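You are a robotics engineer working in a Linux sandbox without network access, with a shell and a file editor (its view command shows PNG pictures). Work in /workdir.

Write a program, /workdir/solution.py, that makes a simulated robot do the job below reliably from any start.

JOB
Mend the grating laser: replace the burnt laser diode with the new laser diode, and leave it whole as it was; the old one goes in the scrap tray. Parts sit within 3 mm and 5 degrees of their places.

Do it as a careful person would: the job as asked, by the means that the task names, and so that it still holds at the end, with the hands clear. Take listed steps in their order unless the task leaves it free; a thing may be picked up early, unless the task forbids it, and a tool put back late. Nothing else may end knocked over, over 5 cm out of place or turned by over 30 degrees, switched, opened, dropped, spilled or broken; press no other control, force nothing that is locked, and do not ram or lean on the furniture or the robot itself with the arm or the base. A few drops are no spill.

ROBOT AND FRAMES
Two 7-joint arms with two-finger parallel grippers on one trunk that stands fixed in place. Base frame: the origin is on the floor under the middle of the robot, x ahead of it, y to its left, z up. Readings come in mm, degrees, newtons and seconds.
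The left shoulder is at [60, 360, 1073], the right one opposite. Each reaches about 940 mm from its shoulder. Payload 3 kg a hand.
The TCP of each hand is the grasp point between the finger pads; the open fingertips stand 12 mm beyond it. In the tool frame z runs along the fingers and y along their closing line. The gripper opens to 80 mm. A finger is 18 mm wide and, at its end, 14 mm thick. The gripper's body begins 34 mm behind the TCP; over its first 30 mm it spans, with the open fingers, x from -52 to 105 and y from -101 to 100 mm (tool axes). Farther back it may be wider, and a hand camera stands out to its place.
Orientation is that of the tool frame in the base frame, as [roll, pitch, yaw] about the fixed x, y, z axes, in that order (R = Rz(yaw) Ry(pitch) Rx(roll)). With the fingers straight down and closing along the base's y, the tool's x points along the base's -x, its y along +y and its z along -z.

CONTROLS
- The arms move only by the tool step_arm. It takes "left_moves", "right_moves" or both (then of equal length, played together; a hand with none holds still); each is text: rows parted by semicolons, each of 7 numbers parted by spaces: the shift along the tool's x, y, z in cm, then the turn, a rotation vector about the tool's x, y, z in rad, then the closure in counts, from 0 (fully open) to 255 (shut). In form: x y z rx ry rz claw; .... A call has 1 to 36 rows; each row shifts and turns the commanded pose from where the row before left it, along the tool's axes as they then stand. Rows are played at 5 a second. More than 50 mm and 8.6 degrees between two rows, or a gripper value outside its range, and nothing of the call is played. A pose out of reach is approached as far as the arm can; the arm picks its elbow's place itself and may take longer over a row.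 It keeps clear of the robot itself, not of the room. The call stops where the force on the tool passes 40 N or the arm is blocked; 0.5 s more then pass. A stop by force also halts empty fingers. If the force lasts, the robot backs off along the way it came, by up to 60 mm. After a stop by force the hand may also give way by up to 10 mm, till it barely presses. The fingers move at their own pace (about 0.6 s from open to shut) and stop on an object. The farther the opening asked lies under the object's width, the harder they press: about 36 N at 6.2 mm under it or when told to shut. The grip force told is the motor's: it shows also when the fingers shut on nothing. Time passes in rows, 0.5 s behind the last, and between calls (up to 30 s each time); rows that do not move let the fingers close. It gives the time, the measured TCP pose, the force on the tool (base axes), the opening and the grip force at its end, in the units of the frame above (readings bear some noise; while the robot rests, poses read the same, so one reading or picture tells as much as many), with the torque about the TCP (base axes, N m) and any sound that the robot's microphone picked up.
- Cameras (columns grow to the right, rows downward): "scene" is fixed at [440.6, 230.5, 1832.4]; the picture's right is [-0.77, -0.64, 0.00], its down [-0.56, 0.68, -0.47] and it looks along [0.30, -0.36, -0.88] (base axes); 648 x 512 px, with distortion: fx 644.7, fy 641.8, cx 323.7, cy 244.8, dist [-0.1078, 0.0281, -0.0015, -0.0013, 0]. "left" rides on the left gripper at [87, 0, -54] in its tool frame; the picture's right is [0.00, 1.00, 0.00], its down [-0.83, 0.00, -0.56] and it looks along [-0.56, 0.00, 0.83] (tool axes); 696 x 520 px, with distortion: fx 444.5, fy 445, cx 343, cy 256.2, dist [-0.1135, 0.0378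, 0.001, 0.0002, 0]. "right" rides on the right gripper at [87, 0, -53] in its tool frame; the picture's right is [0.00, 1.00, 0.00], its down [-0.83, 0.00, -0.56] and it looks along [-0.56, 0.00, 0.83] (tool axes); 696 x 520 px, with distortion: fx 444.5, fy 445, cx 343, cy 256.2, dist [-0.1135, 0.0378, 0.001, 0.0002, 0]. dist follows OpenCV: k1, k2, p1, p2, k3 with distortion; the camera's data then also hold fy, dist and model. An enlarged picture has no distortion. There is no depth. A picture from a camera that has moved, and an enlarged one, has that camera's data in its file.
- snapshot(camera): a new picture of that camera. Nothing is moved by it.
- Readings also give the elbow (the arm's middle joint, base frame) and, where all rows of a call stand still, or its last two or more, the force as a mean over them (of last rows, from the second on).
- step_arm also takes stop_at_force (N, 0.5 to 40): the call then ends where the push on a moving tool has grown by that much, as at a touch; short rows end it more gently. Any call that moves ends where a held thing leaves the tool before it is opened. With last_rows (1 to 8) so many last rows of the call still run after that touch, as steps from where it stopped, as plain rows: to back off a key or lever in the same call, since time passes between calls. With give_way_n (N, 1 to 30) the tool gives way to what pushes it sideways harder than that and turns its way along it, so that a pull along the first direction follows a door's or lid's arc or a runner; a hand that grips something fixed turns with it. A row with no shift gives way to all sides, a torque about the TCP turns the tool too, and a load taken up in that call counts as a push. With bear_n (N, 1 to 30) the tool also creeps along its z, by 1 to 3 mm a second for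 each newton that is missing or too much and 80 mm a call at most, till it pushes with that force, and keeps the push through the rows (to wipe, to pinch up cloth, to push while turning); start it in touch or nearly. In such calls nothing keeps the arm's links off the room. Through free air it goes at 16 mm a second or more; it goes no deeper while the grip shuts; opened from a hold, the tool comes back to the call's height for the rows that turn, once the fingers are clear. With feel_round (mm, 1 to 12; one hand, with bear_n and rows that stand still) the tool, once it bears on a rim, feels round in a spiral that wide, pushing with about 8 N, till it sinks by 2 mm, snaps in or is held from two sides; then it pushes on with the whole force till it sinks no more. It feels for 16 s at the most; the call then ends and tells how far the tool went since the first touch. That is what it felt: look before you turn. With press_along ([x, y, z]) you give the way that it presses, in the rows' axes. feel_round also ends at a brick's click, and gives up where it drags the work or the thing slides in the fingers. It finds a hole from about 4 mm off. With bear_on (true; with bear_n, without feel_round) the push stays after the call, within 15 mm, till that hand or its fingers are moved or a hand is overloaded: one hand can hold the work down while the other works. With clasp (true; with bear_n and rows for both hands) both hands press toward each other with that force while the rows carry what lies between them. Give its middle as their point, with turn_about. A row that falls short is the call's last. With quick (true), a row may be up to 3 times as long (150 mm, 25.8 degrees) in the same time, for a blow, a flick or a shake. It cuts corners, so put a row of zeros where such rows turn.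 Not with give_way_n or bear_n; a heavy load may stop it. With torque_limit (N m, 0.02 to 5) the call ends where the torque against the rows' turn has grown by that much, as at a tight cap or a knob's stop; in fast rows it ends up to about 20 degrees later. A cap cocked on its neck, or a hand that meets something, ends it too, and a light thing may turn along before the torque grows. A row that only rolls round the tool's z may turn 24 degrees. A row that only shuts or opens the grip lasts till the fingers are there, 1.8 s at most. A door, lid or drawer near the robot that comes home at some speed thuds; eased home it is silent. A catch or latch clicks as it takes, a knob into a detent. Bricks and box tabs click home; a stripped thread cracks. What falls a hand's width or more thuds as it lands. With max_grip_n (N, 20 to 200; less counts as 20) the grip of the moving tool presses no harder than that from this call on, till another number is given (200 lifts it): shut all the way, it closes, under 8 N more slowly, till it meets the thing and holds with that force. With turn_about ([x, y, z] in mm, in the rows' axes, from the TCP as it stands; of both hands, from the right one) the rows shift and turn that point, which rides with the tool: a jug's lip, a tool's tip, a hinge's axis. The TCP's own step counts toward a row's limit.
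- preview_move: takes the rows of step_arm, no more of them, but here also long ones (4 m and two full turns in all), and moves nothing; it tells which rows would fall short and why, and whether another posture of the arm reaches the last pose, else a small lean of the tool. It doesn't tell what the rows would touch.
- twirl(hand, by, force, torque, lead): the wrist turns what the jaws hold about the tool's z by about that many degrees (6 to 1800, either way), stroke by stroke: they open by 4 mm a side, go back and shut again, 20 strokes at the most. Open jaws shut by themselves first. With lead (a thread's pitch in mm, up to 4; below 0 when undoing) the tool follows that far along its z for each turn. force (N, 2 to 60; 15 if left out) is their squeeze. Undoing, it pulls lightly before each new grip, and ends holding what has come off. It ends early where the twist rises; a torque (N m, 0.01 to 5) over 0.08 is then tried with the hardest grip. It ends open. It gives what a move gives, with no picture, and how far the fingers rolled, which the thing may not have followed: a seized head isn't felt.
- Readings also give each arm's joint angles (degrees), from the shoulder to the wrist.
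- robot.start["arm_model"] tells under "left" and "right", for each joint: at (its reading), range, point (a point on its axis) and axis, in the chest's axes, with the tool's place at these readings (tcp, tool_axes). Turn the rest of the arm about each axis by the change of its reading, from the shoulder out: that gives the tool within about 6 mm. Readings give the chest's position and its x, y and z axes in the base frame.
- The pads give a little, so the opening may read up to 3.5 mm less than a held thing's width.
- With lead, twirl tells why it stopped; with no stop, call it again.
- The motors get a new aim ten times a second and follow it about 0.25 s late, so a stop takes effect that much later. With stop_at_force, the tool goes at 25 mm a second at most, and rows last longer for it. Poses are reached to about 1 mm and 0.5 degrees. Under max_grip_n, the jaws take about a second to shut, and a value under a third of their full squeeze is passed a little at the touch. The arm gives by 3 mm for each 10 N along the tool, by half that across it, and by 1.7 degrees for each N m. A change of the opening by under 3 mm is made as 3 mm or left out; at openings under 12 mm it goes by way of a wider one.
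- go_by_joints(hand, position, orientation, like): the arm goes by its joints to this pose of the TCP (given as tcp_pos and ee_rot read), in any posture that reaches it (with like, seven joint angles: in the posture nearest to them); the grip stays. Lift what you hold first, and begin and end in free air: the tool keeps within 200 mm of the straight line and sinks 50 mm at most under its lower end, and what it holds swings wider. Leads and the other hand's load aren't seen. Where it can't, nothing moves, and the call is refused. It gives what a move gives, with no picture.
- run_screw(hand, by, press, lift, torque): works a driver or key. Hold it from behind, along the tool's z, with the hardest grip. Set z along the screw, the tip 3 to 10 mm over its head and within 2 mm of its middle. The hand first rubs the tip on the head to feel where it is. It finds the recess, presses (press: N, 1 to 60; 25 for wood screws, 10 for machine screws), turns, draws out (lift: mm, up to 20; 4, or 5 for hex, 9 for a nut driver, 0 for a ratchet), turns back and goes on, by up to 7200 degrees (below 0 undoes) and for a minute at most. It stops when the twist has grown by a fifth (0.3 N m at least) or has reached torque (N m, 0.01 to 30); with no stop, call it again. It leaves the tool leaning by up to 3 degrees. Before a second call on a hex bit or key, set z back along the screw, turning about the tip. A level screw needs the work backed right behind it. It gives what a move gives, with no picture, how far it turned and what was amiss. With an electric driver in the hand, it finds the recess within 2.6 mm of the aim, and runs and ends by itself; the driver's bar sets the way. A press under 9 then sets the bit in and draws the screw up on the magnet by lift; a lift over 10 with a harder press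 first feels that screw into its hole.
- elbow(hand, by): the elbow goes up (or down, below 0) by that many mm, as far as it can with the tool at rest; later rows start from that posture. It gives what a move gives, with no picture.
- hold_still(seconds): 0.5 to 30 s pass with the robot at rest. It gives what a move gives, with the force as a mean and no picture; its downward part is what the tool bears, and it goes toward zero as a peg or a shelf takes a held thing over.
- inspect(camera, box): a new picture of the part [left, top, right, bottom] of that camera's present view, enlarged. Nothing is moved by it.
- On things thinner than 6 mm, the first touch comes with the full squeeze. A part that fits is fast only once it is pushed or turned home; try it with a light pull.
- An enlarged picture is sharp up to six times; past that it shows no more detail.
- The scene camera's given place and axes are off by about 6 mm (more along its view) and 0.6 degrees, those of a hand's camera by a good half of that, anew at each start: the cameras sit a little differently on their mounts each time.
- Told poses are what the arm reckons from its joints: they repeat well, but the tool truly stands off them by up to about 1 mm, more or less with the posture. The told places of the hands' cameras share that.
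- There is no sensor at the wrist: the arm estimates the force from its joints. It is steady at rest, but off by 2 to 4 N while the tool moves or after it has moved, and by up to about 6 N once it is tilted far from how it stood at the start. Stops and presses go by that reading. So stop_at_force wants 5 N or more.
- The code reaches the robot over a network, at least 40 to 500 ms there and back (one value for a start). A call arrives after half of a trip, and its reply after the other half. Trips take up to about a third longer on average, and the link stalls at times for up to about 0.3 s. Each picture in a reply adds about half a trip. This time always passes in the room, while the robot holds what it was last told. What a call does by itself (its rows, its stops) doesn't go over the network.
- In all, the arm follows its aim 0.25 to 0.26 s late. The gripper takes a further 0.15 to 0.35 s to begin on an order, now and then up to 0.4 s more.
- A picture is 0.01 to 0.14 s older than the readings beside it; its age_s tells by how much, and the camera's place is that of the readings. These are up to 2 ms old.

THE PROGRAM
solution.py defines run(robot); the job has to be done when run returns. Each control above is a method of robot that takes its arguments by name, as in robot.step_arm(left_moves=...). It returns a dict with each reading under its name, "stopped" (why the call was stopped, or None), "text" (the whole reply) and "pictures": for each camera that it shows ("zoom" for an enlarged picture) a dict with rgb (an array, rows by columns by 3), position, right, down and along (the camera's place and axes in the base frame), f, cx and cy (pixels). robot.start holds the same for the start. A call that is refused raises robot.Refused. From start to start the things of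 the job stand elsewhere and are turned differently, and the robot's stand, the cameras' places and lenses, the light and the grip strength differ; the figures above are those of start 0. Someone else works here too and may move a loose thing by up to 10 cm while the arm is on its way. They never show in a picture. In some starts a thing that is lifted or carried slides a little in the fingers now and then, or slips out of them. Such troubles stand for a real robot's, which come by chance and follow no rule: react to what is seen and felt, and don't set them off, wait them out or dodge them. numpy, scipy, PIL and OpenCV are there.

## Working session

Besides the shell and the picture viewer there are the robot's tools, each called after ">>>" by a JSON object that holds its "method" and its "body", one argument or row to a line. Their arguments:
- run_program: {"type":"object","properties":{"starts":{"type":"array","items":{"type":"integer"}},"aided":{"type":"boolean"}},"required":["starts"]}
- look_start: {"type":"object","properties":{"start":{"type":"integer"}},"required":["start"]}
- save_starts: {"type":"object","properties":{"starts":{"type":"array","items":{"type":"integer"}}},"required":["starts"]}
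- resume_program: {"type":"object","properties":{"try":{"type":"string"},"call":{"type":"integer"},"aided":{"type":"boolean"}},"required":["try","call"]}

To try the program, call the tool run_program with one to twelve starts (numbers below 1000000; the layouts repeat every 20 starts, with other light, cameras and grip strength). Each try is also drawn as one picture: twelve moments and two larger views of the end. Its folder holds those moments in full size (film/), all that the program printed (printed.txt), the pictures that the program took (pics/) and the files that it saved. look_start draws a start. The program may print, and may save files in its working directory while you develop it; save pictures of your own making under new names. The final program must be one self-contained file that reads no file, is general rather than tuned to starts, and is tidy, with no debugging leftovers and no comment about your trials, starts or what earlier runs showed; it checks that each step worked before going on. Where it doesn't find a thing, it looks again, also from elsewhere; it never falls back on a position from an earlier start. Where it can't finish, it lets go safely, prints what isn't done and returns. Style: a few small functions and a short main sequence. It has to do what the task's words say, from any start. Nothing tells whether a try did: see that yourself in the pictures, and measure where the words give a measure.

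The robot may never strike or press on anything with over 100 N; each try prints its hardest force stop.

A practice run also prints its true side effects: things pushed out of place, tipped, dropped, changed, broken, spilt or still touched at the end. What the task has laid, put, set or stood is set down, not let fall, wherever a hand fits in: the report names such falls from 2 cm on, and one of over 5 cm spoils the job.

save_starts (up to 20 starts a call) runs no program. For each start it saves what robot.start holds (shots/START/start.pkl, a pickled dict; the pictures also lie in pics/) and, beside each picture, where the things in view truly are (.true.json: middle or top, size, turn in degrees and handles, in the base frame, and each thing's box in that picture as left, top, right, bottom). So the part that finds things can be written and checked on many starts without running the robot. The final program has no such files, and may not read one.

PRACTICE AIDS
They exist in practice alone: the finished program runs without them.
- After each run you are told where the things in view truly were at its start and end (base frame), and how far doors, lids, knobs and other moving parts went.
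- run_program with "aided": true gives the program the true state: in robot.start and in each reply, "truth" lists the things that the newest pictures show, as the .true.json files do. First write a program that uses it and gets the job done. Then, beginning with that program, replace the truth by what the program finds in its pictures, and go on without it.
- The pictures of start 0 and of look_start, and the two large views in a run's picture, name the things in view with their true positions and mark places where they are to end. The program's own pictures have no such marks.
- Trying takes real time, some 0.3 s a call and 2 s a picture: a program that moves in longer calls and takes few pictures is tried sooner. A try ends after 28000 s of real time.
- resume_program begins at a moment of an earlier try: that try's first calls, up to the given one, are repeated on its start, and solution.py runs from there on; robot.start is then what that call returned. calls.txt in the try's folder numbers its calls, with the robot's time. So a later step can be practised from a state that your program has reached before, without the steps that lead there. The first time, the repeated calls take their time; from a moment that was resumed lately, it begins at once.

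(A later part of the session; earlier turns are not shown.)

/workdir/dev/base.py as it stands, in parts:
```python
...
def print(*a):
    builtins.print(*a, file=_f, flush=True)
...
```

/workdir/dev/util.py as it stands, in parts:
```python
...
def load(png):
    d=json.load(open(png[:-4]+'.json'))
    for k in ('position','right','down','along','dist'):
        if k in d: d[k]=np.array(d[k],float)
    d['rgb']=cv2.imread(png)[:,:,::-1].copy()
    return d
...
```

```bash
cd /workdir; cat src/e_job.py; cat dev/debug.py; cat dev/log.sh dev/ed.py
```

```text
# ---------------------------------------------------------------- grips and places

def grip_on(rest, tips, opening, cost):
    """The grip (pose, opening, cost) that a hand gets on a thing at `rest` with its fingertips at `tips`."""
    return inv(on_tips(np.array(tips, float), opening)) @ rest, opening, cost


HOOD_GRIPS = [grip_on(np.eye(4), (0, 0, 60, yaw, lean, 0), 32, abs(lean) / 20)
              for yaw, lean in product((0, 180), (-40, -30, -15, 0, 15, 25, 32))]
# Slanted grips serve both a lying and an upright diode; flat ones take a lying diode by its sides or its ends.
SLANTED_GRIPS = [grip_on(LYING, (5, 0, 1.5, 0, -lean, 0), 25, abs(lean - 46) / 4) for lean in (40, 46, 52)]
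FLAT_GRIPS = [grip_on(LYING, (x, 0, 1.5 - abs(tilt) / 8, yaw, lean, tilt), 25, abs(x) / 3 + abs(lean) / 20 + abs(tilt) / 3)
              for x, yaw, lean, tilt in product((0, -7, 7), (0, 180), (-45, -30, -15, 0, 15, 26), (0, -8, 8))]
FLAT_GRIPS += [grip_on(LYING, (-5, y, z, yaw, lean, 0), 44, 2 + abs(y) / 3 + z / 2 + abs(lean) / 20)
               for y, z, yaw, lean in product((0, -5, 5), (1.5, 4.5), (90, 270), (-45, -35, -27, -20, -12, 0, 15, 26))]
HOLD_SPOTS = [(-57, 0), (-54, -25), (-6, -31), (8, -23), (4, 26)]  # on the plate, in the laser's frame


def all_round(T, cost=0):
    return [(turned(T, yaw), cost) for yaw in range(0, 360, 12)]


def facings(thing, opening):
    """Poses as which a thing may be taken: a lying diode lines up as the fingers close."""
    if thing.name == 'hood':
        return [(thing.pose, 0)]
    if upright(thing.pose):
        return all_round(thing.pose)
    return [(turned(thing.pose, yaw), abs(yaw) / 5) for yaw in np.array([0, -1, 1]) * (15 if opening < 30 else 8)]


def hood_spots(bench):
    x, y = bench.laser.pose[:2, 3]
    spots = bench.bare_spots(x + np.arange(-45, 16, 15), y + np.outer((-1, 1), (210, 230, 250)).ravel(), (55, 75), 6)
    return [(T @ pose(yaw=heading(bench.hood.pose) + yaw), cost + abs(yaw) / 20) for T, cost in spots for yaw in (0, -25, 25)]


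def diode_spots(bench):
    """Bare places beside the tray."""
    x, y = bench.tray.pose[:2, 3]
    spots = bench.bare_spots(x + np.arange(-45, 16, 20), y + np.arange(-240, 241, 30), (35, 35), 10)
    return [place for T, cost in spots for place in all_round(T @ LYING, cost)]


def regrip_spots(bench):
    """Those of the bare places from which the new diode can be taken in a slanted grip."""
    grip, opening, _ = SLANTED_GRIPS[1]
    around = [(arm, bench.obstacles(arm, bench.new)) for arm in bench.arms]
    rated = [(T, max(bench.best(arm, [(T, cost)], grip, opening, points)[0] for arm, points in around))
             for T, cost in diode_spots(bench)]
    return [(T, max(0, 8 - ease)) for T, ease in rated if ease > 2]


def tray_spots(bench):
    return [place for x, (pitch, z) in product((0, -12, 12), ((90, 8), (65, 14)))
            for place in all_round(bench.tray.pose @ pose((x, 0, TRAY_FLOOR + z), 0, pitch), (90 - pitch) / 6)]


def socket_spots(bench):
    return all_round(bench.laser.pose @ SOCKET)


def holds(bench):
    """Ways (arm, station) to press on the laser's plate with shut fingertips, the easiest first."""
    found = []
    for arm in bench.arms:
        points = bench.obstacles(arm)
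        for (x, y), yaw, lean in product(HOLD_SPOTS, range(0, 360, 10), (-55, 30, 43)):
            T = bench.laser.pose @ on_tips(np.array([x, y, PLATE, yaw, lean, 0.]), 0)
            towards = (bench.burnt.pose - T)[:2, 3]
            cost = (abs(y) + max(x, 0)) / 12 + 3 - 4 * T[:2, 2] @ towards / norm(towards)
            ease, station, _ = bench.best(arm, [(T, cost)], np.eye(4), 0, points)
            if ease + cost > 7:
                found.append((ease, arm, station))
    note('holds', len(found), [f'{f[1].side[0]} {f[0]:.1f}' for f in sorted(found, key=lambda f: -f[0])[:4]]) #D
    return [way[1:] for way in sorted(found, key=lambda f: -f[0])]


# ---------------------------------------------------------------- handling

def approach(bench, thing, *wishes):
    """Bring a hand over the thing as last seen from close by; None where no grip suits."""
    seen_by = None
    for _ in range(5):
        way = bench.plan(thing, *wishes)
        if not way or (way[0] is seen_by and near(seen_by.T, tool(raised(way[3], 60)), 16, 20)):
            return way
        arm, _, _, station = way
        bench.park(bench.other(arm))
        bench.travel(arm, raised(station, 60), 80)
        seen_by = arm if bench.look_round(arm, thing) else None
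        if not seen_by:
            bench.tried.append((arm, station))
            bench.search(thing)
    raise Trouble(f'the {thing.name} does not stay where it was seen')


def take(bench, thing, grips, goals, least=-9, helper=None):
    """Close a hand on the thing in a grip that suits one of the goals; give the arm, or None."""
    way = approach(bench, thing, grips, goals, least, helper)
    if not way:
        return None
    arm, grip, opening, station = way
    arm.set_opening(opening)
    arm.move(raised(station, 45), raised(station, 24))
    short = arm.touch(station)
    if short < 3.5:
        arm.set_opening(0)
    note('take', thing.name, f'short {short:.1f} width {arm.width}') #D
    if short >= 3.5 or not 10 < arm.width < opening - 4:
        bench.tried.append((arm, station))
        arm.release()
        raise Trouble(f'the fingers missed the {thing.name}')
    arm.load, arm.grip = thing, pose((station - arm.station)[:3] @ arm.T[:3, :3] * (1, 0, 1)) @ grip
    return arm


def carry(bench, arm, goals, above):
    """Bring the load over the easiest goal, see how it sits in the hand, and give that goal."""
    ease, station, goal = bench.best(arm, goals, arm.grip, arm.width + 9, bench.obstacles(arm), arm.load)
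    note('carry', arm.load.name, f'{ease:.1f}', station) #D
    if goal is None:
        raise Trouble(f'there is no room to put the {arm.load.name}')
    bench.travel(arm, raised(station, above))
    arm.measure_grip()
    return goal


def carry_to(bench, arm, target, goals_of, above):
    """Carry the load over a goal on the target, and give that goal as seen from there."""
    for _ in range(3):
        before, goal = target.pose, carry(bench, arm, goals_of(bench), above)
        if not (bench.look(arm, target) or bench.look(bench.other(arm), target)):
            break
        if near(before, target.pose, 10, 10):
            return target.pose @ inv(before) @ goal
    raise Trouble(f'the {target.name} is not where it was')


def lay(arm, goal):
    """Set the load down on the goal beneath it and let go."""
    station = arm.station_of(goal @ inv(arm.grip))
    arm.move(raised(station, 22))
    short = arm.touch(raised(station, -10), 6) - 10
    note('lay', arm.load.name, f'short {short:.1f}') #D
    if abs(short) > 7:
        raise Trouble(f'the {arm.load.name} finds no footing there')
    arm.release()


def pull_out(bench, arm, helper, hold):
    """Draw the diode out of its socket while the other hand holds the laser down."""
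    bench.travel(helper, raised(hold, 45), 0)
    helper.move(raised(hold, 14))
    short = helper.touch(raised(hold, -10)) - 10
    note('hold', helper.side, hold, f'short {short:.1f}') #D
    try:
        if not -4 < short < 6:
            raise Trouble('the fingertips missed the laser')
        helper.press(26, bear_on=True)
        arm.lift(30, 2.5)
    finally:
        helper.press(2)
        helper.lift(45)
    bench.park(helper)


def sink(arm, seat, above, force):
    """Lower the load into its seat, feeling for it where it lands on the rim; give what is left to go."""
    station = arm.station_of(seat @ inv(arm.grip))
    arm.move(raised(station, above))
    short = arm.touch(raised(station, -6), 6) - 6
    note('sink', arm.load.name, f'short {short:.1f}', arm.station - station) #D
    if 2 < short < 13:
        arm.press(force, feel_round=4)
        note('felt', arm.station - station) #D
    return arm.station[2] - station[2]


def regroup(bench):
    """Set down whatever is held, unless it sits fast, and go back to the lookouts."""
    for arm in bench.arms:
        if arm.load and not arm.follow([raised(arm.station, 20)], 2, stop_at_force=7)['stopped']:
            try:
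                lay(arm, carry(bench, arm, hood_spots(bench) if arm.load is bench.hood else diode_spots(bench), 30))
            except Trouble:
                if arm.load:
                    arm.touch(raised(arm.station, bench.height - arm.station[2]), 6)
        if arm.load:
            arm.release()
    bench.park()


# ---------------------------------------------------------------- the job

def survey(bench):
    """finding the laser and the scrap tray"""
    for arm in bench.arms:
        bench.park()
        if not arm.calibrate():
            bench.travel(arm, bench.lookout(arm, True), 80)
            arm.calibrate()
    bench.search(bench.hood)
    bench.laser.pose = level(bench.hood.pose) @ inv(COVER)
    bench.centre = bench.laser.pose[:3, 3] - (50, 0, 0)
    bench.park()
    cells = bench.centre + grid(range(-300, 300, 6), range(-500, 500, 6), [12])
    for arm in bench.arms:
        pic = arm.picture()
        smooth = cv2.GaussianBlur(pic.tone, (0, 0), 1.5)
        bench.views.append((pic, norm(cv2.morphologyEx(smooth, cv2.MORPH_GRADIENT, np.ones((3, 3))), axis=2)))
        bench.clutter = np.vstack([bench.clutter, cells[pic.at(pic.mask('blue'), cells) > 0] + (0, 0, 12)])
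        for thing in (bench.tray, bench.holder, bench.new):
            if thing.pose is None:
                bench.look(arm, thing, pic)
    if bench.tray.pose is None:
        bench.search(bench.tray)


def open_laser(bench):
    """taking the hood off"""
    hood, laser = bench.hood, bench.laser
    if bench.seat is not None:
        bench.search(hood)
    if near(hood.pose, laser.pose, 150):
        arm = take(bench, hood, HOOD_GRIPS, hood_spots(bench))
        if not arm:
            raise Trouble('the hood is out of reach')
        arm.measure_grip()
        if bench.seat is None:
            bench.seat = level(arm.T @ arm.grip)
            laser.pose = bench.seat @ inv(COVER)
        arm.lift(12, 3)
        arm.lift(48)
        lay(arm, carry(bench, arm, hood_spots(bench), 30))
    bench.watcher = bench.search(laser)
    seat = inv(laser.pose) @ bench.seat
    bench.seat = seat if near(seat, COVER, 10, 4) else COVER
    bench.burnt.pose = laser.pose @ SOCKET
    note('seat', show(seat)) #D


def in_tray(bench, diode):
    return (np.abs(apply(inv(bench.tray.pose), diode.pose[:3, 3])) < (42, 32, 24)).all()


def take_burnt_diode(bench):
    diode = bench.burnt
    if not near(diode.pose, bench.laser.pose @ SOCKET, 10):
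        return take(bench, diode, FLAT_GRIPS, tray_spots(bench))
    for least, helper in product((7, 2), holds(bench)):
        arm = take(bench, diode, SLANTED_GRIPS, tray_spots(bench), least, helper)
        if arm:
            pull_out(bench, arm, *helper)
            return arm


def scrap_burnt_diode(bench):
    """putting the burnt diode in the scrap tray"""
    diode, tray = bench.burnt, bench.tray
    for thing in (bench.laser, tray, diode):
        bench.search(thing)
    if in_tray(bench, diode):
        return
    arm = take_burnt_diode(bench)
    if not arm:
        raise Trouble('the burnt diode is out of reach')
    lay(arm, carry_to(bench, arm, tray, tray_spots, 40))
    if not (bench.look(arm, tray) and bench.look(arm, diode) and in_tray(bench, diode)):
        raise Trouble('the burnt diode is not seen in the tray')


def take_new_diode(bench):
    """Take the new diode in a slanted grip, laying it on a better place first where need be."""
    arm = take(bench, bench.new, SLANTED_GRIPS, socket_spots(bench), 4)
    if arm:
        return arm
    spots = regrip_spots(bench)
    arm = take(bench, bench.new, FLAT_GRIPS, spots)
    if arm:
        arm.lift(20)
        lay(arm, carry(bench, arm, spots, 30))
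        return take(bench, bench.new, SLANTED_GRIPS, socket_spots(bench))


def seated(bench):
    offset = apply(inv(bench.laser.pose @ SOCKET), bench.new.pose[:3, 3])
    note('seated', offset) #D
    return upright(bench.new.pose) and norm(offset[:2]) < 4 and offset[2] < 2.5


def fit_new_diode(bench):
    """fitting the new diode"""
    diode, laser = bench.new, bench.laser
    bench.search(diode, [bench.search(laser)] + bench.arms)
    if seated(bench):
        return
    arm = take_new_diode(bench)
    if not arm:
        raise Trouble('the new diode is out of reach')
    arm.lift(20)
    if abs(sink(arm, carry_to(bench, arm, laser, socket_spots, 45), 16, 28)) > 4:
        raise Trouble('the new diode does not go in')
    arm.release()
    if not (bench.look(arm, laser) and bench.look(arm, diode) and seated(bench)):
        raise Trouble('the new diode is not home')


def close_laser(bench):
    """putting the hood back"""
    hood, laser = bench.hood, bench.laser
    bench.search(hood)
    if not near(hood.pose, laser.pose, 100):
        bench.search(laser, [bench.watcher] + bench.arms)
    seat = laser.pose @ bench.seat
    arm = take(bench, hood, HOOD_GRIPS, [(seat, 0)])
    if not arm:
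        raise Trouble('the hood is out of reach')
    arm.lift(20)
    if abs(sink(arm, carry(bench, arm, [(seat, 0)], 62), 58, 10)) > 2.5:
        raise Trouble('the hood does not go down')
    arm.release()
    if not bench.look(arm, hood):
        bench.search(hood)
    note('closed', show(inv(seat) @ hood.pose)) #D
    if not near(hood.pose, seat, 5, 3):
        raise Trouble('the hood sits askew')


def persist(robot, bench, step):
    """Do a step, beginning it anew from a fresh look after each mishap."""
    for attempt in range(6):
        try:
            if attempt:
                regroup(bench)
            note('STEP', step.__name__, attempt) #D
            step(bench)
            return True
        except (Trouble, robot.Refused) as trouble:
            note('TROUBLE', trouble) #D
            print(f'{step.__name__}: {trouble}'[:150])
    return False


def run(robot):
    bench = Bench(robot)
    steps = [survey, open_laser, scrap_burnt_diode, fit_new_diode, close_laser]
    while steps and persist(robot, bench, steps[0]):
        steps.pop(0)
    persist(robot, bench, regroup)
    print('Not done: ' + ', '.join(step.__doc__ for step in steps) if steps else 'The laser is mended.')


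# ================= dev only
import pickle, traceback, time
np.set_printoptions(precision=1, suppress=True, linewidth=220)
_LOG, _TRUTH, _SHOTS, _N = [], {}, [], [0]
_out = open('debug.txt', 'w')
_NAMES = {'hood': 'laser hood', 'laser': 'grating laser', 'scrap tray': 'scrap tray', 'diode holder': 'diode holder', 'new diode': 'new laser diode', 'burnt diode': 'burnt laser diode'}
def show(T):
    return f'{T[:3, 3]} yaw {np.degrees(np.arctan2(-T[0, 1], T[1, 1])):.1f} z {np.round(T[:3, 2], 3).tolist()}'
def note(*a, shot=None):
    extra = ''
    if shot:
        pic, thing, T = shot
        t = _TRUTH.get(_NAMES[thing.name])
        if t and T is not None:
            mid = {'hood': [0, 0, 38.5], 'laser': [0, 0, 25], 'scrap tray': [0, 0, 11], 'diode holder': [0, 0, 9]}.get(thing.name, [0, 0, -5])
            extra = f'  ERR {apply(T, mid) - t["centre"]} tyaw {t["yaw"]} tilt {t["tilt"]}'
        im = np.clip(pic.rgb[:, :, ::-1] * 1.2, 0, 255).astype(np.uint8).copy()
        if T is not None:
            for c, own, n in outline(pic, thing.model, T):
                for q in pic.project(apply(T, own)): cv2.circle(im, tuple(np.round(q).astype(int)), 1, (0, 255, 0), -1)
        name = f'shot{len(_SHOTS):03d}'
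        cv2.putText(im, ' '.join(map(str, a))[:44], (5, 510), 0, .8, (255, 255, 0), 2)
        cv2.imwrite(name + '.jpg', im); extra += ' ' + name
        _SHOTS.append(dict(call=_N[0], data=pic.data, white=pic.white, offset=pic.offset, name=thing.name, T=T, truth=t, note=str(a)))
    print(f'[{_N[0]}]', *a, extra, file=_out, flush=True)
_init = Picture.__init__
def _keep(self, data, white=None, offset=(0, 0, 0)):
    _init(self, data, white, offset); self.data, self.offset = data, offset
Picture.__init__ = _keep
class _Spy:
    def __init__(s, robot): s.robot, s.start, s.Refused = robot, robot.start, robot.Refused
    def __getattr__(s, name):
        def call(**k):
            r = getattr(s.robot, name)(**k); _N[0] += 1
            for x in r.get('truth') or []: _TRUTH[x['name']] = x
            if name == 'step_arm':
                h = 'left' if 'left_moves' in k else 'right'
                more = [x for x in r['text'].split('\n') if x.startswith('heard')]
                print(f'    <{_N[0]}> {h[0]} t {r["t"]} n {k[h + "_moves"].count(";") + 1}', np.array(r[h + '_tcp_pos']), np.array(r[h + '_ee_rot']), 'F', np.array(r[h + '_force']), 'w', r[h + '_grip_width'], 'J', np.round(r[h + '_joint angles']).astype(int),
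                      {a: b for a, b in k.items() if 'moves' not in a and a != 'press_along'} or '', r['stopped'] or '', *more, file=_out, flush=True)
            if name == 'preview_move' and 'every row is in reach' not in r['text']: note('PREVIEW', r['text'][:400])
            return r
        return call
_run = run
def run(robot):
    try: _run(_Spy(robot))
    except Exception as e:
        print(traceback.format_exc(), file=_out, flush=True); print('CRASH', repr(e)[:200])
    finally: pickle.dump(_SHOTS, open('shots.pkl', 'wb'))
#!/bin/bash
# usage: log.sh run_start [from-regex] [a]  (a = also moves)
f=runs/$1/debug.txt
if [ "$3" = a ]; then sed -n "/${2:-STEP}/,\$p" $f; else sed -n "/${2:-STEP}/,\$p" $f | grep -E '^\[|heard|stopped|Trouble|Error' | grep -vE 'as much as was asked.*[^p]$'; fi | sed -E "s/stopped in row ([0-9]+) \((left|right) hand\): the force on the tool changed.*was asked;.{0,200}(heard.*)?$/TOUCH\1 \3/; s/\{'stop_at_force': ([0-9]+)\}/sf\1/; s/ z \[(-?0\.0), (-?0\.0), 1\.0\]//; s/ tyaw/ ty/; s/ tilt 0//; s/shot0?/s/; s/  +/ /g; s/\[ /[/g" | cut -c1-${W:-170}
def sub(f,a,b):
    s=open(f).read(); assert s.count(a)==1,(f,a,s.count(a)); open(f,'w').write(s.replace(a,b))
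A='src/a_vision.py'; C='src/c_arm.py'; D='src/d_bench.py'; B='src/b_things.py'; J='src/e_job.py'
```

```bash
cd /workdir; ls runs | tail -12; W=200 dev/log.sh 013_start14 STEP | head -120
```

```text
010_start14
010_start5
011_start14
011_start18
011_start5
012_start5
013_start13
013_start14
013_start17
013_start18
013_start5
013_start7
[0] STEP survey 0 
[3] pads right 0.94 [2.5 -2.3 -1. ] 
[4] pads left 0.89 [1.3 -0.8 -2.4] 
[6] look right hood 0.89 0.65 [758. -25.2 893.7] yaw -58.0 z [0.0, 0.004, 1.0] ERR [1. 2. 0.2] ty -58.0 s00
[10] look right scrap tray 0.72 0.56 [569.1 -25.3 869. ] yaw 31.7 ERR [-0.9 0.7 -1. ] ty 31.0 s01
[11] look right diode holder 0.49 0.32 [684.5 337.3 870.5] yaw 43.6 ERR [94.5 269.3 0.5] ty -90.0 s02
[12] look right diode holder 0.26 0.32 [686.2 340.6 869. ] yaw 46.5 ERR [96.2 272.6 -1. ] ty -90.0 s03
[12] look right diode holder NOT SEEN 0.52 s04
[13] look right new diode 0.53 0.97 [651.1 95.3 877.8] yaw -172.5 z [-0.991, -0.131, 0.0] ERR [-1.9 -0. -0.2] ty -83.0 tilt 90 s05
[15] look left diode holder 1.00 0.84 [589.8 67.1 869.3] yaw 90.5 ERR [-0.2 -0.9 -0.7] ty -90.0 s06
[15] STEP open_laser 0 
[17] way hood right 9.0 [758. -24.9 968.7 122.1 -40.2 0.2] 32 14 
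[19] look right hood 0.96 0.96 [759. -25.4 892. ] yaw -58.1 z [0.003, 0.005, 1.0] ERR [2.1 1.8 -1.5] ty -58.0 s07
[20] way hood right 9.5 [759.2 -25. 966.9 122.2 -40.1 0.4] 32 10 
[24] take hood short -0.5 width 13.9 
[25] grip hood 0.80 [0.3 0.6 0.4] yaw 0.3 z [0.0, 0.005, 1.0] ERR [1.9 0.9 -2.1] ty -58.0 s08
[27] carry hood 12.4 [758.4 -235. 943.7 121.5 -40. -0.3] 
[29] grip hood 0.81 [-0.2 -0. 0.2] yaw 0.1 z [-0.0, -0.002, 1.0] ERR [1.9 1.6 -1.3] ty -58.0 s09
[31] lay hood short -0.9 
[37] look right laser 0.87 0.74 [759.7 -22.9 868. ] yaw -58.1 ERR [0.7 3.1 -2. ] ty -58.0 s10
[37] seat [1.9 -1.2 24.3] yaw 0.1 
[37] STEP scrap_burnt_diode 0 
[39] look right laser 0.84 0.78 [759.9 -22.7 867.8] yaw -58.1 ERR [0.9 3.3 -2.2] ty -58.0 s11
[41] look right scrap tray 0.82 0.61 [569.2 -24.9 868.8] yaw 31.7 ERR [-0.8 1.1 -1.2] ty 31.0 s12
[43] look right burnt diode 0.62 0.71 [744.1 2.8 926.8] yaw -57.6 ERR [1.1 2.8 -2.2] ty -58.0 s13
[43] holds 28 ['r 8.0', 'r 7.5', 'r 7.3', 'l 7.2'] 
[44] way burnt diode left 6.7 [744.6 11.2 931.8 -93.6 50. 0. ] 25 3 
[47] look left burnt diode 0.71 0.64 [742.3 1.2 928.3] yaw -56.4 ERR [-0.7 1.2 -0.7] ty -58.0 s14
[48] way burnt diode left 7.3 [742.6 9.7 933.3 -92.4 50. 0. ] 25 3 
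[52] take burnt diode short -0.0 width 14.9 
[56] hold right [730.4 -34. 912.7 61.9 30. 0. ] short 2.5 
 <58> l t 113.1 n 15 [742.7 10. 964. ] [179.8 50.3 87.7] F [0.8 -1. -1.1] w 14.9 J [12 42 10 82 54 54 -106] heard: pop
[62] carry burnt diode 8.6 [571.5 -29.8 889.6 -64.3 -40. 0. ] 
[65] grip burnt diode 0.85 [0.5 0.1 0.2] yaw 0.0 z [-0.006, -0.003, 1.0] ERR [0.2 0.1 0.2] ty 24.0 tilt 90 s15
[67] look left scrap tray 0.85 0.80 [569.8 -25.9 870.7] yaw 31.7 ERR [-0.2 0.1 0.7] ty 31.0 s16
[69] lay burnt diode short -0.2 
[73] look left scrap tray 0.79 0.77 [569.9 -26.1 870.5] yaw 31.7 ERR [-0.1 -0.1 0.5] ty 31.0 s17
[75] look left burnt diode 0.88 0.79 [569.9 -26.5 882.4] yaw -64.3 z [0.434, -0.901, 0.0] ERR [-0.3 -0. 0.4] ty 25.0 tilt 90 s18
[75] STEP fit_new_diode 0 
[79] look right laser 0.90 0.87 [759.9 -22.4 867.6] yaw -58.0 ERR [0.9 3.6 -2.4] ty -58.0 s19
[81] look right new diode 0.55 0.99 [651.1 96. 877.6] yaw -172.6 z [-0.992, -0.129, 0.0] ERR [-2. 0.6 -0.4] ty -83.0 tilt 90 s20
[81] seated [-128. -29.5 -48.7] 
[85] way new diode right 11.9 [651.1 96. 883.1 187.4 -0. 0. ] 25 208 
[88] look right new diode 0.98 0.91 [652.7 96.5 878. ] yaw -172.8 z [-0.992, -0.125, 0.0] ERR [-0.4 1.1 -0. ] ty -83.0 tilt 90 s21
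[89] look right diode holder 0.90 0.81 [590. 69.4 870.3] yaw 90.2 ERR [0. 1.4 0.3] ty -90.0 s22
[91] way new diode right 11.9 [652.7 96.5 883.5 7.2 -0. 0. ] 25 78 
[94] look right new diode 1.00 0.96 [651.7 94.7 878.4] yaw -172.8 z [-0.992, -0.126, 0.0] ERR [-1.3 -0.6 0.4] ty -83.0 tilt 90 s23
[94] look right diode holder NOT SEEN 0.45 s24
[95] look right diode holder 0.25 0.20 [757.6 14.3 869.9] yaw 76.2 ERR [167.6 -53.7 -0.1] ty -90.0 s25
[95] look right diode holder NOT SEEN 0.52 s26
[96] way new diode right 12.0 [651.7 94.7 883.9 7.2 -0. 0. ] 25 76 
[100] take new diode short -0.3 width 15.0 
[101] carry new diode 12.0 [564.9 213.8 883.2 60. -0. 0. ] 
[104] TROUBLE the right hand did not get through: out of reach 
[105] carry new diode 12.0 [564.8 213.8 883.2 36. -0. 0. ] 
 <110> r t 221.1 n 1 [591.1 150.8 1145.8] [178.1 -1.1 -145.6] F [-2.1 -0.1 -0.6] w 24.0 J [17 69 99 40 -80 112 27] heard: thud
 <113> r t 227.0 n 11 [579. 127.3 1196.5] [179.6 -2.3 -148.1] F [1. -0.4 0.2] w 24.0 J [21 62 95 33 -77 118 26] stopped in row 2 (right hand): the force on the tool passed its limit at 51 N (the readi
[113] TROUBLE the right hand did not get through: stopped in row 2 (right hand): the force on the tool passed its limit at 51 N (the readings are from after the stop) (hand on the other arm); the comm
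 <114> r t 228.8 n 11 [565. 105.3 1214.3] [-177.6 -4.9 -152.2] F [1.1 -3.1 0. ] w 24.0 J [19 59 93 34 -73 122 31] stopped in row 4 (left hand): the force on the tool passed its limit at 54 N (the read
[114] TROUBLE the right hand did not get through: stopped in row 4 (left hand): the force on the tool passed its limit at 54 N (the readings are from after the stop) (hand on the other arm); the comma
 <115> r t 230.6 n 9 [549.5 84.5 1232.9] [-174.2 -7.1 -156.6] F [-0.3 -1.9 -0.4] w 24.0 J [18 56 90 35 -70 126 35] stopped in row 4 (left hand): the force on the tool passed its limit at 59 N (the rea
[115] TROUBLE the right hand did not get through: stopped in row 4 (left hand): the force on the tool passed its limit at 59 N (the readings are from after the stop) (hand on the other arm); the comma
 <116> r t 232.4 n 8 [532.5 61.3 1252.9] [-171. -9.2 -161.5] F [0.9 -2.6 -0.2] w 24.0 J [18 53 87 34 -66 131 38] stopped in row 4 (left hand): the force on the tool passed its limit at 56 N (the readi
[116] TROUBLE the right hand did not get through: stopped in row 4 (left hand): the force on the tool passed its limit at 56 N (the readings are from after the stop) (hand on the other arm); the comma
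 <117> r t 234.2 n 8 [512.3 43. 1277.1] [-168.1 -10.2 -165. ] F [0. 1.6 -5.1] w 24.0 J [17 49 86 36 -63 135 42] stopped in row 4 (right hand): the force on the tool passed its limit at 48 N (the readi
[117] TROUBLE the right hand did not get through: stopped in row 4 (right hand): the force on the tool passed its limit at 48 N (the readings are from after the stop) (hand on the other arm); the comm
[117] STEP regroup 0 
 <118> r t 236.0 n 7 [497.5 15.9 1301.2] [-164.9 -11. -170. ] F [2.7 -0.7 -1. ] w 24.0 J [15 46 85 37 -60 140 46] stopped in row 4 (right hand): the force on the tool passed its limit at 46 N (the rea
[118] TROUBLE the right hand did not get through: stopped in row 4 (right hand): the force on the tool passed its limit at 46 N (the readings are from after the stop); the commanded pose is now the me
[121] STEP regroup 1 
```

View /workdir/start0/pics/000_scene.png

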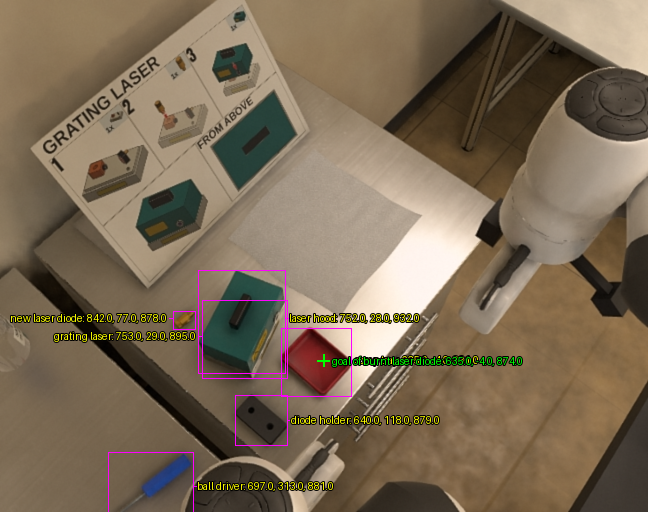

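```bash
cd /workdir; W=230 dev/log.sh 013_start18 "STEP scrap" a | grep -vE "look (left|right) (scrap|diode holder)" | head -75
```

```text
[37] STEP scrap_burnt_diode 0 
[39] look right laser 0.90 0.65 [801.9 -114. 868.2] yaw -144.6 ERR [6.9 3. -1.8] ty -144.0 s12
[43] look right burnt diode 0.57 0.70 [827.1 -96.5 927.3] yaw -144.5 ERR [7.1 3.5 -1.7] ty -144.0 tilt 1 s14
[43] holds 39 ['l 8.0', 'r 7.9', 'l 7.5', 'r 7.4'] 
[44] way burnt diode right 0.5 [827.9 -104.9 932.3 95.5 50. -0. ] 25 1 
 <45> r t 89.1 n 22 [827.5 -104.9 990.3] [179.5 49.9 -85. ] F [-0.6 -2.8 2.1] w 80.1 J [2 58 12 49 41 74 -99] 
[46] look right burnt diode NOT SEEN 0.45 s15
[47] look right burnt diode 0.43 0.42 [801.2 -4.5 877.9] yaw 14.1 z [0.97, 0.244, 0.0] ERR [-23.6 94.3 -46.1] ty -144.0 tilt 1 s16
[48] look right burnt diode 0.41 0.34 [806.4 -2.5 877. ] yaw -174.5 z [-0.995, -0.095, 0.0] ERR [-8.6 98. -47. ] ty -144.0 tilt 1 s17
[49] look right burnt diode 0.31 0.24 [814.8 -63.6 908.9] yaw 83.8 z [0.108, 0.994, 0.0] ERR [-5.7 31.5 -15.1] ty -144.0 tilt 1 s18
[49] look right burnt diode NOT SEEN 0.52 s19
 <50> r t 98.5 n 22 [538.4 -348.5 1198.6] [-179.9 8.1 -137.8] F [-0.4 0.6 0.2] w 80.1 J [-2 -19 2 122 6 71 -45] 
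[52] look right burnt diode 0.57 0.72 [826.8 -96.8 927.4] yaw -144.4 ERR [6.8 3.2 -1.6] ty -144.0 tilt 1 s20
[53] way burnt diode right -2.0 [827.6 -105.1 932.4 95.6 44. 0. ] 25 2 
 <54> r t 106.5 n 22 [828.4 -105.5 992.7] [-179.9 44.1 -84.3] F [-1.6 -0.5 0.7] w 80.1 J [3 58 13 48 34 74 -96] 
[55] look right burnt diode NOT SEEN 0.45 s21
[56] look right burnt diode 0.36 0.45 [805.5 -22.9 877.4] yaw 14.1 z [0.97, 0.244, 0.0] ERR [-19.3 75.9 -46.6] ty -144.0 tilt 1 s22
[57] look right burnt diode 0.28 0.26 [804.9 -15.4 876.8] yaw -149.4 z [-0.861, -0.509, 0.0] ERR [-10.8 87.1 -47.2] ty -144.0 tilt 1 s23
[58] look right burnt diode 0.27 0.21 [815.7 -66.9 907.1] yaw 84.7 z [0.092, 0.996, 0.0] ERR [-4.7 28.1 -16.9] ty -144.0 tilt 1 s24
[58] look right burnt diode NOT SEEN 0.52 s25
 <59> r t 115.7 n 22 [537.7 -346.5 1199.8] [-179.8 7.9 -137.9] F [-0.5 -0.4 0.6] w 80.1 J [0 -19 0 121 5 72 -44] 
[61] look right burnt diode 0.57 0.71 [826.8 -96.6 927.5] yaw -144.3 ERR [6.8 3.4 -1.5] ty -144.0 tilt 1 s26
[62] way burnt diode right -5.9 [827.6 -104.9 932.5 95.7 44. 0. ] 25 2 
 <63> r t 123.7 n 22 [828. -105.6 992.8] [179.8 44.2 -84.8] F [-0.2 -1.9 0.2] w 80.1 J [4 58 11 48 36 74 -96] 
[64] look right burnt diode NOT SEEN 0.45 s27
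[65] look right burnt diode 0.33 0.46 [805.3 -19.4 876.9] yaw 14.2 z [0.969, 0.246, 0.0] ERR [-19.6 79.4 -47.1] ty -144.0 tilt 1 s28
[66] look right burnt diode 0.29 0.25 [806.3 -15. 877.2] yaw -14.6 z [0.968, -0.252, 0.0] ERR [-18.5 86.3 -46.8] ty -144.0 tilt 1 s29
[67] look right burnt diode 0.29 0.22 [806. -15.5 877.2] yaw 169.8 z [-0.984, 0.177, 0.0] ERR [-9. 83.6 -46.8] ty -144.0 tilt 1 s30
[67] look right burnt diode NOT SEEN 0.52 s31
 <68> r t 132.8 n 22 [539.4 -347.7 1198.8] [-179.9 7.9 -137.8] F [-1. 0.5 0.7] w 80.1 J [-1 -18 0 121 6 72 -44] 
[70] look right burnt diode 0.55 0.73 [826.6 -97. 927.6] yaw -144.3 ERR [6.6 3. -1.4] ty -144.0 tilt 1 s32
[71] way burnt diode right -9.7 [827.4 -105.2 932.6 95.7 44. 0. ] 25 2 
 <72> r t 140.9 n 22 [827.8 -105.1 993.2] [-179.9 44.1 -84.4] F [-0.3 -1.2 2. ] w 80.1 J [4 58 10 49 37 74 -96] 
[73] look right burnt diode NOT SEEN 0.45 s33
[74] look right burnt diode 0.40 0.45 [805.4 -21.2 876.8] yaw 13.8 z [0.971, 0.239, 0.0] ERR [-19.4 77.6 -47.2] ty -144.0 tilt 1 s34
[75] look right burnt diode 0.34 0.29 [808.1 -22. 877. ] yaw -174.3 z [-0.995, -0.099, 0.0] ERR [-7. 78.5 -47. ] ty -144.0 tilt 1 s35
[75] look right burnt diode NOT SEEN 0.52 s36
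 <76> r t 149.4 n 22 [538.4 -347.9 1199. ] [-179.8 8.2 -138. ] F [0.8 0.9 -0.4] w 80.1 J [0 -19 -1 122 5 71 -44] 
[78] look right burnt diode 0.57 0.71 [826.3 -97. 927.8] yaw -144.3 ERR [6.3 3. -1.2] ty -144.0 tilt 1 s37
[79] way burnt diode right -13.8 [827.1 -105.3 932.8 95.7 44. 0. ] 25 2 
 <80> r t 157.5 n 22 [825.8 -104.7 990.9] [179.7 44. -84.4] F [-1.5 -1.9 0.6] w 80.1 J [4 58 11 49 37 74 -96] 
[81] look right burnt diode NOT SEEN 0.45 s38
[82] look right burnt diode 0.35 0.42 [806.4 -21. 877.4] yaw 13.2 z [0.973, 0.229, 0.0] ERR [-18.5 77.9 -46.6] ty -144.0 tilt 1 s39
[83] look right burnt diode 0.30 0.35 [808.6 -15.9 876.6] yaw -175.0 z [-0.996, -0.087, 0.0] ERR [-6.4 84.5 -47.4] ty -144.0 tilt 1 s40
[84] look right burnt diode 0.30 0.26 [806.6 -14.7 877.1] yaw 164.2 z [-0.962, 0.273, 0.0] ERR [-8.6 84. -46.9] ty -144.0 tilt 1 s41
[84] look right burnt diode NOT SEEN 0.52 s42
 <85> r t 166.9 n 22 [538.8 -347.5 1199.7] [179.9 8.1 -137.9] F [0. 0.3 2.1] w 80.1 J [3 -19 -3 121 5 72 -43] 
[87] look right burnt diode 0.55 0.71 [826.5 -96.6 928. ] yaw -144.2 ERR [6.5 3.4 -1. ] ty -144.0 tilt 1 s43
[87] TROUBLE the burnt diode does not stay where it was seen 
[87] STEP scrap_burnt_diode 1 
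[89] look right laser 0.89 0.65 [802. -113.5 868.3] yaw -144.6 ERR [7. 3.5 -1.7] ty -144.0 s44
[93] look right burnt diode 0.57 0.72 [826.4 -96.7 928.1] yaw -144.2 ERR [6.4 3.3 -0.9] ty -144.0 tilt 1 s46
[93] holds 38 ['l 8.0', 'r 7.9', 'l 7.5', 'r 7.3'] 
[94] way burnt diode right -17.1 [827.3 -105. 933.1 95.8 44. 0. ] 25 2 
 <95> r t 188.2 n 22 [827.9 -105.7 991.8] [179.8 43.6 -84.3] F [-0.4 -1.6 0.5] w 80.1 J [5 58 9 48 37 75 -96] 
[96] look right burnt diode NOT SEEN 0.45 s47
[97] look right burnt diode 0.35 0.43 [806. -24.6 878.6] yaw 14.2 z [0.97, 0.245, 0.0] ERR [-18.8 74.2 -45.4] ty -144.0 tilt 1 s48
[98] look right burnt diode 0.33 0.29 [805.8 -17.3 876.9] yaw 172.8 z [-0.992, 0.125, 0.0] ERR [-9.3 82. -47.1] ty -144.0 tilt 1 s49
[99] look right burnt diode 0.31 0.25 [804.8 -14.6 876.7] yaw -148.4 z [-0.852, -0.523, 0.0] ERR [-11. 88. -47.3] ty -144.0 tilt 1 s50
[99] look right burnt diode NOT SEEN 0.52 s51
 <100> r t 197.2 n 22 [537.6 -347.8 1197.6] [-180. 8.2 -138.1] F [0.7 -1. -1.1] w 80.1 J [4 -19 -4 122 4 71 -43] 
[102] look right burnt diode 0.60 0.71 [826.2 -97.3 928. ] yaw -144.3 ERR [6.2 2.7 -1. ] ty -144.0 tilt 1 s52
[103] way burnt diode right -19.5 [827. -105.3 933. 95.7 38. 0. ] 25 3 
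 <104> r t 205.3 n 22 [826.8 -105.1 994.2] [179.8 38.1 -84.6] F [-1.4 -1.9 0.8] w 80.1 J [7 57 8 47 33 75 -93] 
[105] look right burnt diode NOT SEEN 0.45 s53
[106] look right burnt diode 0.35 0.28 [813.8 -72.4 907.8] yaw 103.6 z [-0.235, 0.972, 0.0] ERR [-5. 22.7 -16.2] ty -144.0 tilt 1 s54
[107] look right burnt diode 0.30 0.21 [814. -66.2 906.9] yaw 115.2 z [-0.426, 0.905, 0.0] ERR [-3.9 29.3 -17.1] ty -144.0 tilt 1 s55
[108] look right burnt diode 0.29 0.34 [809.1 -23.9 877.1] yaw -174.8 z [-0.996, -0.091, 0.0] ERR [-5.9 76.6 -46.9] ty -144.0 tilt 1 s56
[108] look right burnt diode NOT SEEN 0.52 s57
 <109> r t 214.2 n 22 [538.9 -348.2 1197.9] [-179.9 8.1 -137.9] F [-1.7 0.4 1. ] w 80.1 J [3 -19 -3 122 5 71 -43] 
[111] look right burnt diode 0.62 0.72 [826. -97.2 928.1] yaw -144.4 ERR [6. 2.8 -0.9] ty -144.0 tilt 1 s58
[112] way burnt diode right -21.8 [826.8 -105.6 933.1 95.6 50. -0. ] 25 2 
 <113> r t 222.3 n 22 [826.5 -104.9 992.8] [179.5 50.2 -84.7] F [-0.8 -1.7 1.2] w 80.1 J [5 58 6 49 47 76 -100] 
[114] look right burnt diode NOT SEEN 0.45 s59
[115] look right burnt diode 0.49 0.41 [802.7 -8. 877.2] yaw 13.7 z [0.972, 0.236, 0.0] ERR [-22.1 90.9 -46.8] ty -144.0 tilt 1 s60
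```

```bash
cd /workdir; python3 - <<'E'
import pickle,numpy as np
s=pickle.load(open('shots/0/start.pkl','rb'))
m=s['arm_model']
print(m.keys())
for k,v in m['left'].items(): print(k,v)
E
```

```text
dict_keys(['left', 'right'])
at [6.67, -18.45, 8.38, 127.99, 2.82, 70.3, 13.66]
range [[-164.0, 164.0], [-99.0, 99.0], [-164.0, 164.0], [6.0, 174.0], [-164.0, 164.0], [-33.0, 179.0], [-209.0, 119.0]]
point [[60.0, 360.0, 0.0], [60.0, 360.0, 0.0], [-39.3, 371.6, 299.8], [36.2, 350.7, 325.6], [413.5, 254.7, 273.7], [413.5, 254.7, 273.7], [499.0, 233.9, 166.7]]
axis [[0.0, 0.0, -1.0], [0.1161, 0.9932, 0.0], [0.3144, -0.0368, -0.9486], [0.2522, 0.9666, 0.0461], [-0.9148, 0.2226, 0.3371], [0.2363, 0.9717, -0.0002], [0.0, 0.0002, 1.0]]
slides [False, False, False, False, False, False, False]
tcp [499.0, 233.9, 66.7]
tool_axes [[-1.0, 0.0001, 0.0], [0.0001, 1.0, -0.0002], [0.0, -0.0002, -1.0]]
```

```bash
cd /workdir; W=260 dev/log.sh 013_start18 "STEP scrap_burnt_diode 2" a | grep -vE "look (left|right) (scrap|diode holder)" | head -60
```

```text
[138] STEP scrap_burnt_diode 2 
[140] look right laser 0.90 0.67 [801.8 -114. 868.3] yaw -144.6 ERR [6.8 3. -1.7] ty -144.0 s77
[144] look right burnt diode 0.57 0.71 [825.9 -97.5 928.3] yaw -144.4 ERR [5.9 2.5 -0.7] ty -144.0 tilt 1 s79
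[144] holds 38 ['l 8.0', 'r 7.9', 'l 7.5', 'r 7.3'] 
[145] way burnt diode right -29.8 [826.8 -106. 933.3 95.6 50. -0. ] 25 2 
 <146> r t 286.9 n 22 [826.1 -105.7 991.8] [179.7 50.2 -84.5] F [0.3 -1.6 0.1] w 80.1 J [7 58 3 50 49 77 -101] 
[147] look right burnt diode NOT SEEN 0.45 s80
[148] look right burnt diode 0.45 0.42 [802.8 -6.3 877.8] yaw 13.6 z [0.972, 0.234, 0.0] ERR [-22.1 92.5 -46.2] ty -144.0 tilt 1 s81
[149] look right burnt diode 0.42 0.37 [807.8 -6.1 877.8] yaw -175.1 z [-0.996, -0.085, 0.0] ERR [-7.2 94.4 -46.2] ty -144.0 tilt 1 s82
[150] look right burnt diode 0.33 0.27 [804.1 -5.9 877.8] yaw 177.2 z [-0.999, 0.048, 0.0] ERR [-10.9 93.9 -46.2] ty -144.0 tilt 1 s83
[150] look right burnt diode NOT SEEN 0.52 s84
 <151> r t 296.2 n 22 [538.1 -345.7 1199.9] [-179.7 7.8 -138.1] F [-0.5 0.7 -1. ] w 80.1 J [11 -19 -10 121 2 71 -41] 
[153] look right burnt diode 0.57 0.71 [826. -97.7 928.2] yaw -144.3 ERR [6. 2.3 -0.8] ty -144.0 tilt 1 s85
[154] way burnt diode right -27.3 [826.8 -105.7 933.2 95.7 38. 0. ] 25 3 
 <155> r t 304.3 n 22 [826. -105.3 993.7] [-179.9 38.2 -84.2] F [-1.5 -1.4 0.6] w 80.1 J [9 57 3 48 37 75 -95] 
[156] look right burnt diode NOT SEEN 0.45 s86
[157] look right burnt diode 0.32 0.26 [807.7 -19.2 878.4] yaw 173.7 z [-0.994, 0.109, 0.0] ERR [-7.3 80.2 -45.6] ty -144.0 tilt 1 s87
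[158] look right burnt diode 0.30 0.20 [808.2 -27.3 877.2] yaw 136.5 z [-0.725, 0.689, 0.0] ERR [-8.2 69.3 -46.8] ty -144.0 tilt 1 s88
[159] look right burnt diode 0.25 0.22 [816.4 -66.9 907.1] yaw 82.9 z [0.123, 0.992, 0.0] ERR [-4.2 28.1 -16.9] ty -144.0 tilt 1 s89
[159] look right burnt diode NOT SEEN 0.52 s90
 <160> r t 313.6 n 22 [538.7 -347.3 1200. ] [-180. 8. -137.9] F [1.9 1.3 0.4] w 80.1 J [13 -19 -11 121 2 71 -41] 
[162] look right burnt diode 0.57 0.71 [825.8 -97.7 928.2] yaw -144.4 ERR [5.8 2.3 -0.8] ty -144.0 tilt 1 s91
[163] way burnt diode right -33.7 [826.7 -106.2 933.2 95.6 50. -0. ] 25 2 
 <164> r t 321.5 n 22 [826.9 -106.6 992.5] [179.8 50. -84.7] F [-2.6 -2.7 0.3] w 80.1 J [8 58 1 50 51 77 -101] 
[165] look right burnt diode NOT SEEN 0.45 s92
[166] look right burnt diode 0.46 0.40 [802.7 -6.9 877.6] yaw 13.6 z [0.972, 0.235, 0.0] ERR [-22.1 91.9 -46.4] ty -144.0 tilt 1 s93
[167] look right burnt diode 0.39 0.28 [805.6 -8.8 878.2] yaw 164.4 z [-0.963, 0.269, 0.0] ERR [-9.6 89.9 -45.8] ty -144.0 tilt 1 s94
[168] look right burnt diode 0.33 0.25 [801.8 -3.6 876. ] yaw -166.5 z [-0.972, -0.233, 0.0] ERR [-13.3 97.6 -48. ] ty -144.0 tilt 1 s95
[168] look right burnt diode NOT SEEN 0.52 s96
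 <169> r t 330.8 n 22 [539. -347.2 1199.6] [-179.7 8. -137.9] F [0.1 0. 0.8] w 80.1 J [14 -19 -12 121 1 71 -40] 
[171] look right burnt diode 0.55 0.71 [825.7 -97.6 928.1] yaw -144.3 ERR [5.7 2.4 -0.9] ty -144.0 tilt 1 s97
[172] way burnt diode right -37.9 [826.6 -106. 933.1 95.7 50. -0. ] 25 2 
 <173> r t 338.7 n 22 [826.5 -105.6 992.4] [179.7 50.3 -84.4] F [0.1 -1.5 1.8] w 80.1 J [8 58 0 49 52 78 -102] 
[174] look right burnt diode NOT SEEN 0.45 s98
[175] look right burnt diode 0.44 0.39 [802.7 -7.5 877.8] yaw 13.7 z [0.972, 0.237, 0.0] ERR [-22.2 91.3 -46.2] ty -144.0 tilt 1 s99
[176] look right burnt diode 0.41 0.41 [807.3 -4.3 876.7] yaw -174.8 z [-0.996, -0.091, 0.0] ERR [-7.7 96.1 -47.3] ty -144.0 tilt 1 s100
[177] look right burnt diode 0.36 0.36 [807.6 -7.5 877.8] yaw -174.7 z [-0.996, -0.092, 0.0] ERR [-7.4 93. -46.2] ty -144.0 tilt 1 s101
[177] look right burnt diode NOT SEEN 0.52 s102
 <178> r t 347.9 n 22 [537.2 -346.7 1199.6] [-179.6 8.1 -138.1] F [-0.4 -0.1 -0.8] w 80.1 J [14 -20 -12 122 1 71 -40] 
[180] look right burnt diode 0.57 0.70 [825.7 -97.4 928.2] yaw -144.2 ERR [5.7 2.6 -0.8] ty -144.0 tilt 1 s103
[181] way burnt diode right -42.0 [826.6 -105.8 933.2 95.8 50. -0. ] 25 2 
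 <182> r t 356.0 n 22 [825.9 -105. 992.1] [179.7 50. -84.2] F [0.7 -1.7 1.8] w 80.1 J [9 58 -3 48 54 79 -102] 
[183] look right burnt diode NOT SEEN 0.45 s104
[184] look right burnt diode 0.46 0.40 [802.5 -7.1 877.4] yaw 13.7 z [0.971, 0.237, 0.0] ERR [-22.4 91.7 -46.6] ty -144.0 tilt 1 s105
[185] look right burnt diode 0.37 0.28 [807.2 -3.6 876.1] yaw 5.4 z [0.996, 0.094, 0.0] ERR [-17.8 95.9 -47.9] ty -144.0 tilt 1 s106
[186] look right burnt diode 0.37 0.25 [802.9 -5.1 876.6] yaw -176.7 z [-0.998, -0.058, 0.0] ERR [-12.1 95.2 -47.4] ty -144.0 tilt 1 s107
[186] look right burnt diode NOT SEEN 0.52 s108
 <187> r t 365.2 n 22 [538.3 -347.3 1199.6] [179.9 8.2 -138.1] F [0.1 1.3 -0.4] w 80.1 J [17 -20 -15 122 0 71 -39] 
[189] look right burnt diode 0.60 0.70 [825.9 -97.2 928.4] yaw -144.2 ERR [5.9 2.8 -0.6] ty -144.0 tilt 1 s109
[189] TROUBLE the burnt diode does not stay where it was seen 
[189] STEP scrap_burnt_diode 3 
[191] look right laser 0.89 0.65 [801.8 -113.7 868.4] yaw -144.6 ERR [6.8 3.3 -1.6] ty -144.0 s110
[195] look right burnt diode 0.57 0.70 [825.9 -97.2 928.4] yaw -144.3 ERR [5.9 2.8 -0.6] ty -144.0 tilt 1 s112
[195] holds 38 ['l 8.0', 'r 7.9', 'l 7.5', 'r 7.3'] 
[196] way burnt diode right -31.5 [826.7 -105.2 933.4 95.7 38. 0. ] 25 3 
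 <197> r t 385.8 n 22 [826.3 -105.2 991.7] [179.7 37.9 -84.5] F [-0.7 -2.6 0. ] w 80.1 J [12 57 -3 47 41 77 -96] 
[198] look right burnt diode NOT SEEN 0.45 s113
[199] look right burnt diode 0.42 0.33 [808.8 -30. 876.8] yaw 13.5 z [0.973, 0.233, 0.0] ERR [-16.1 68.8 -47.2] ty -144.0 tilt 1 s114
[200] look right burnt diode 0.40 0.33 [809.9 -30.5 877.7] yaw -175.2 z [-0.997, -0.083, 0.0] ERR [-5.1 69.9 -46.3] ty -144.0 tilt 1 s115
[201] look right burnt diode 0.30 0.22 [817. -72.9 908.5] yaw 88.2 z [0.032, 0.999, 0.0] ERR [-3.1 22.1 -15.5] ty -144.0 tilt 1 s116
```

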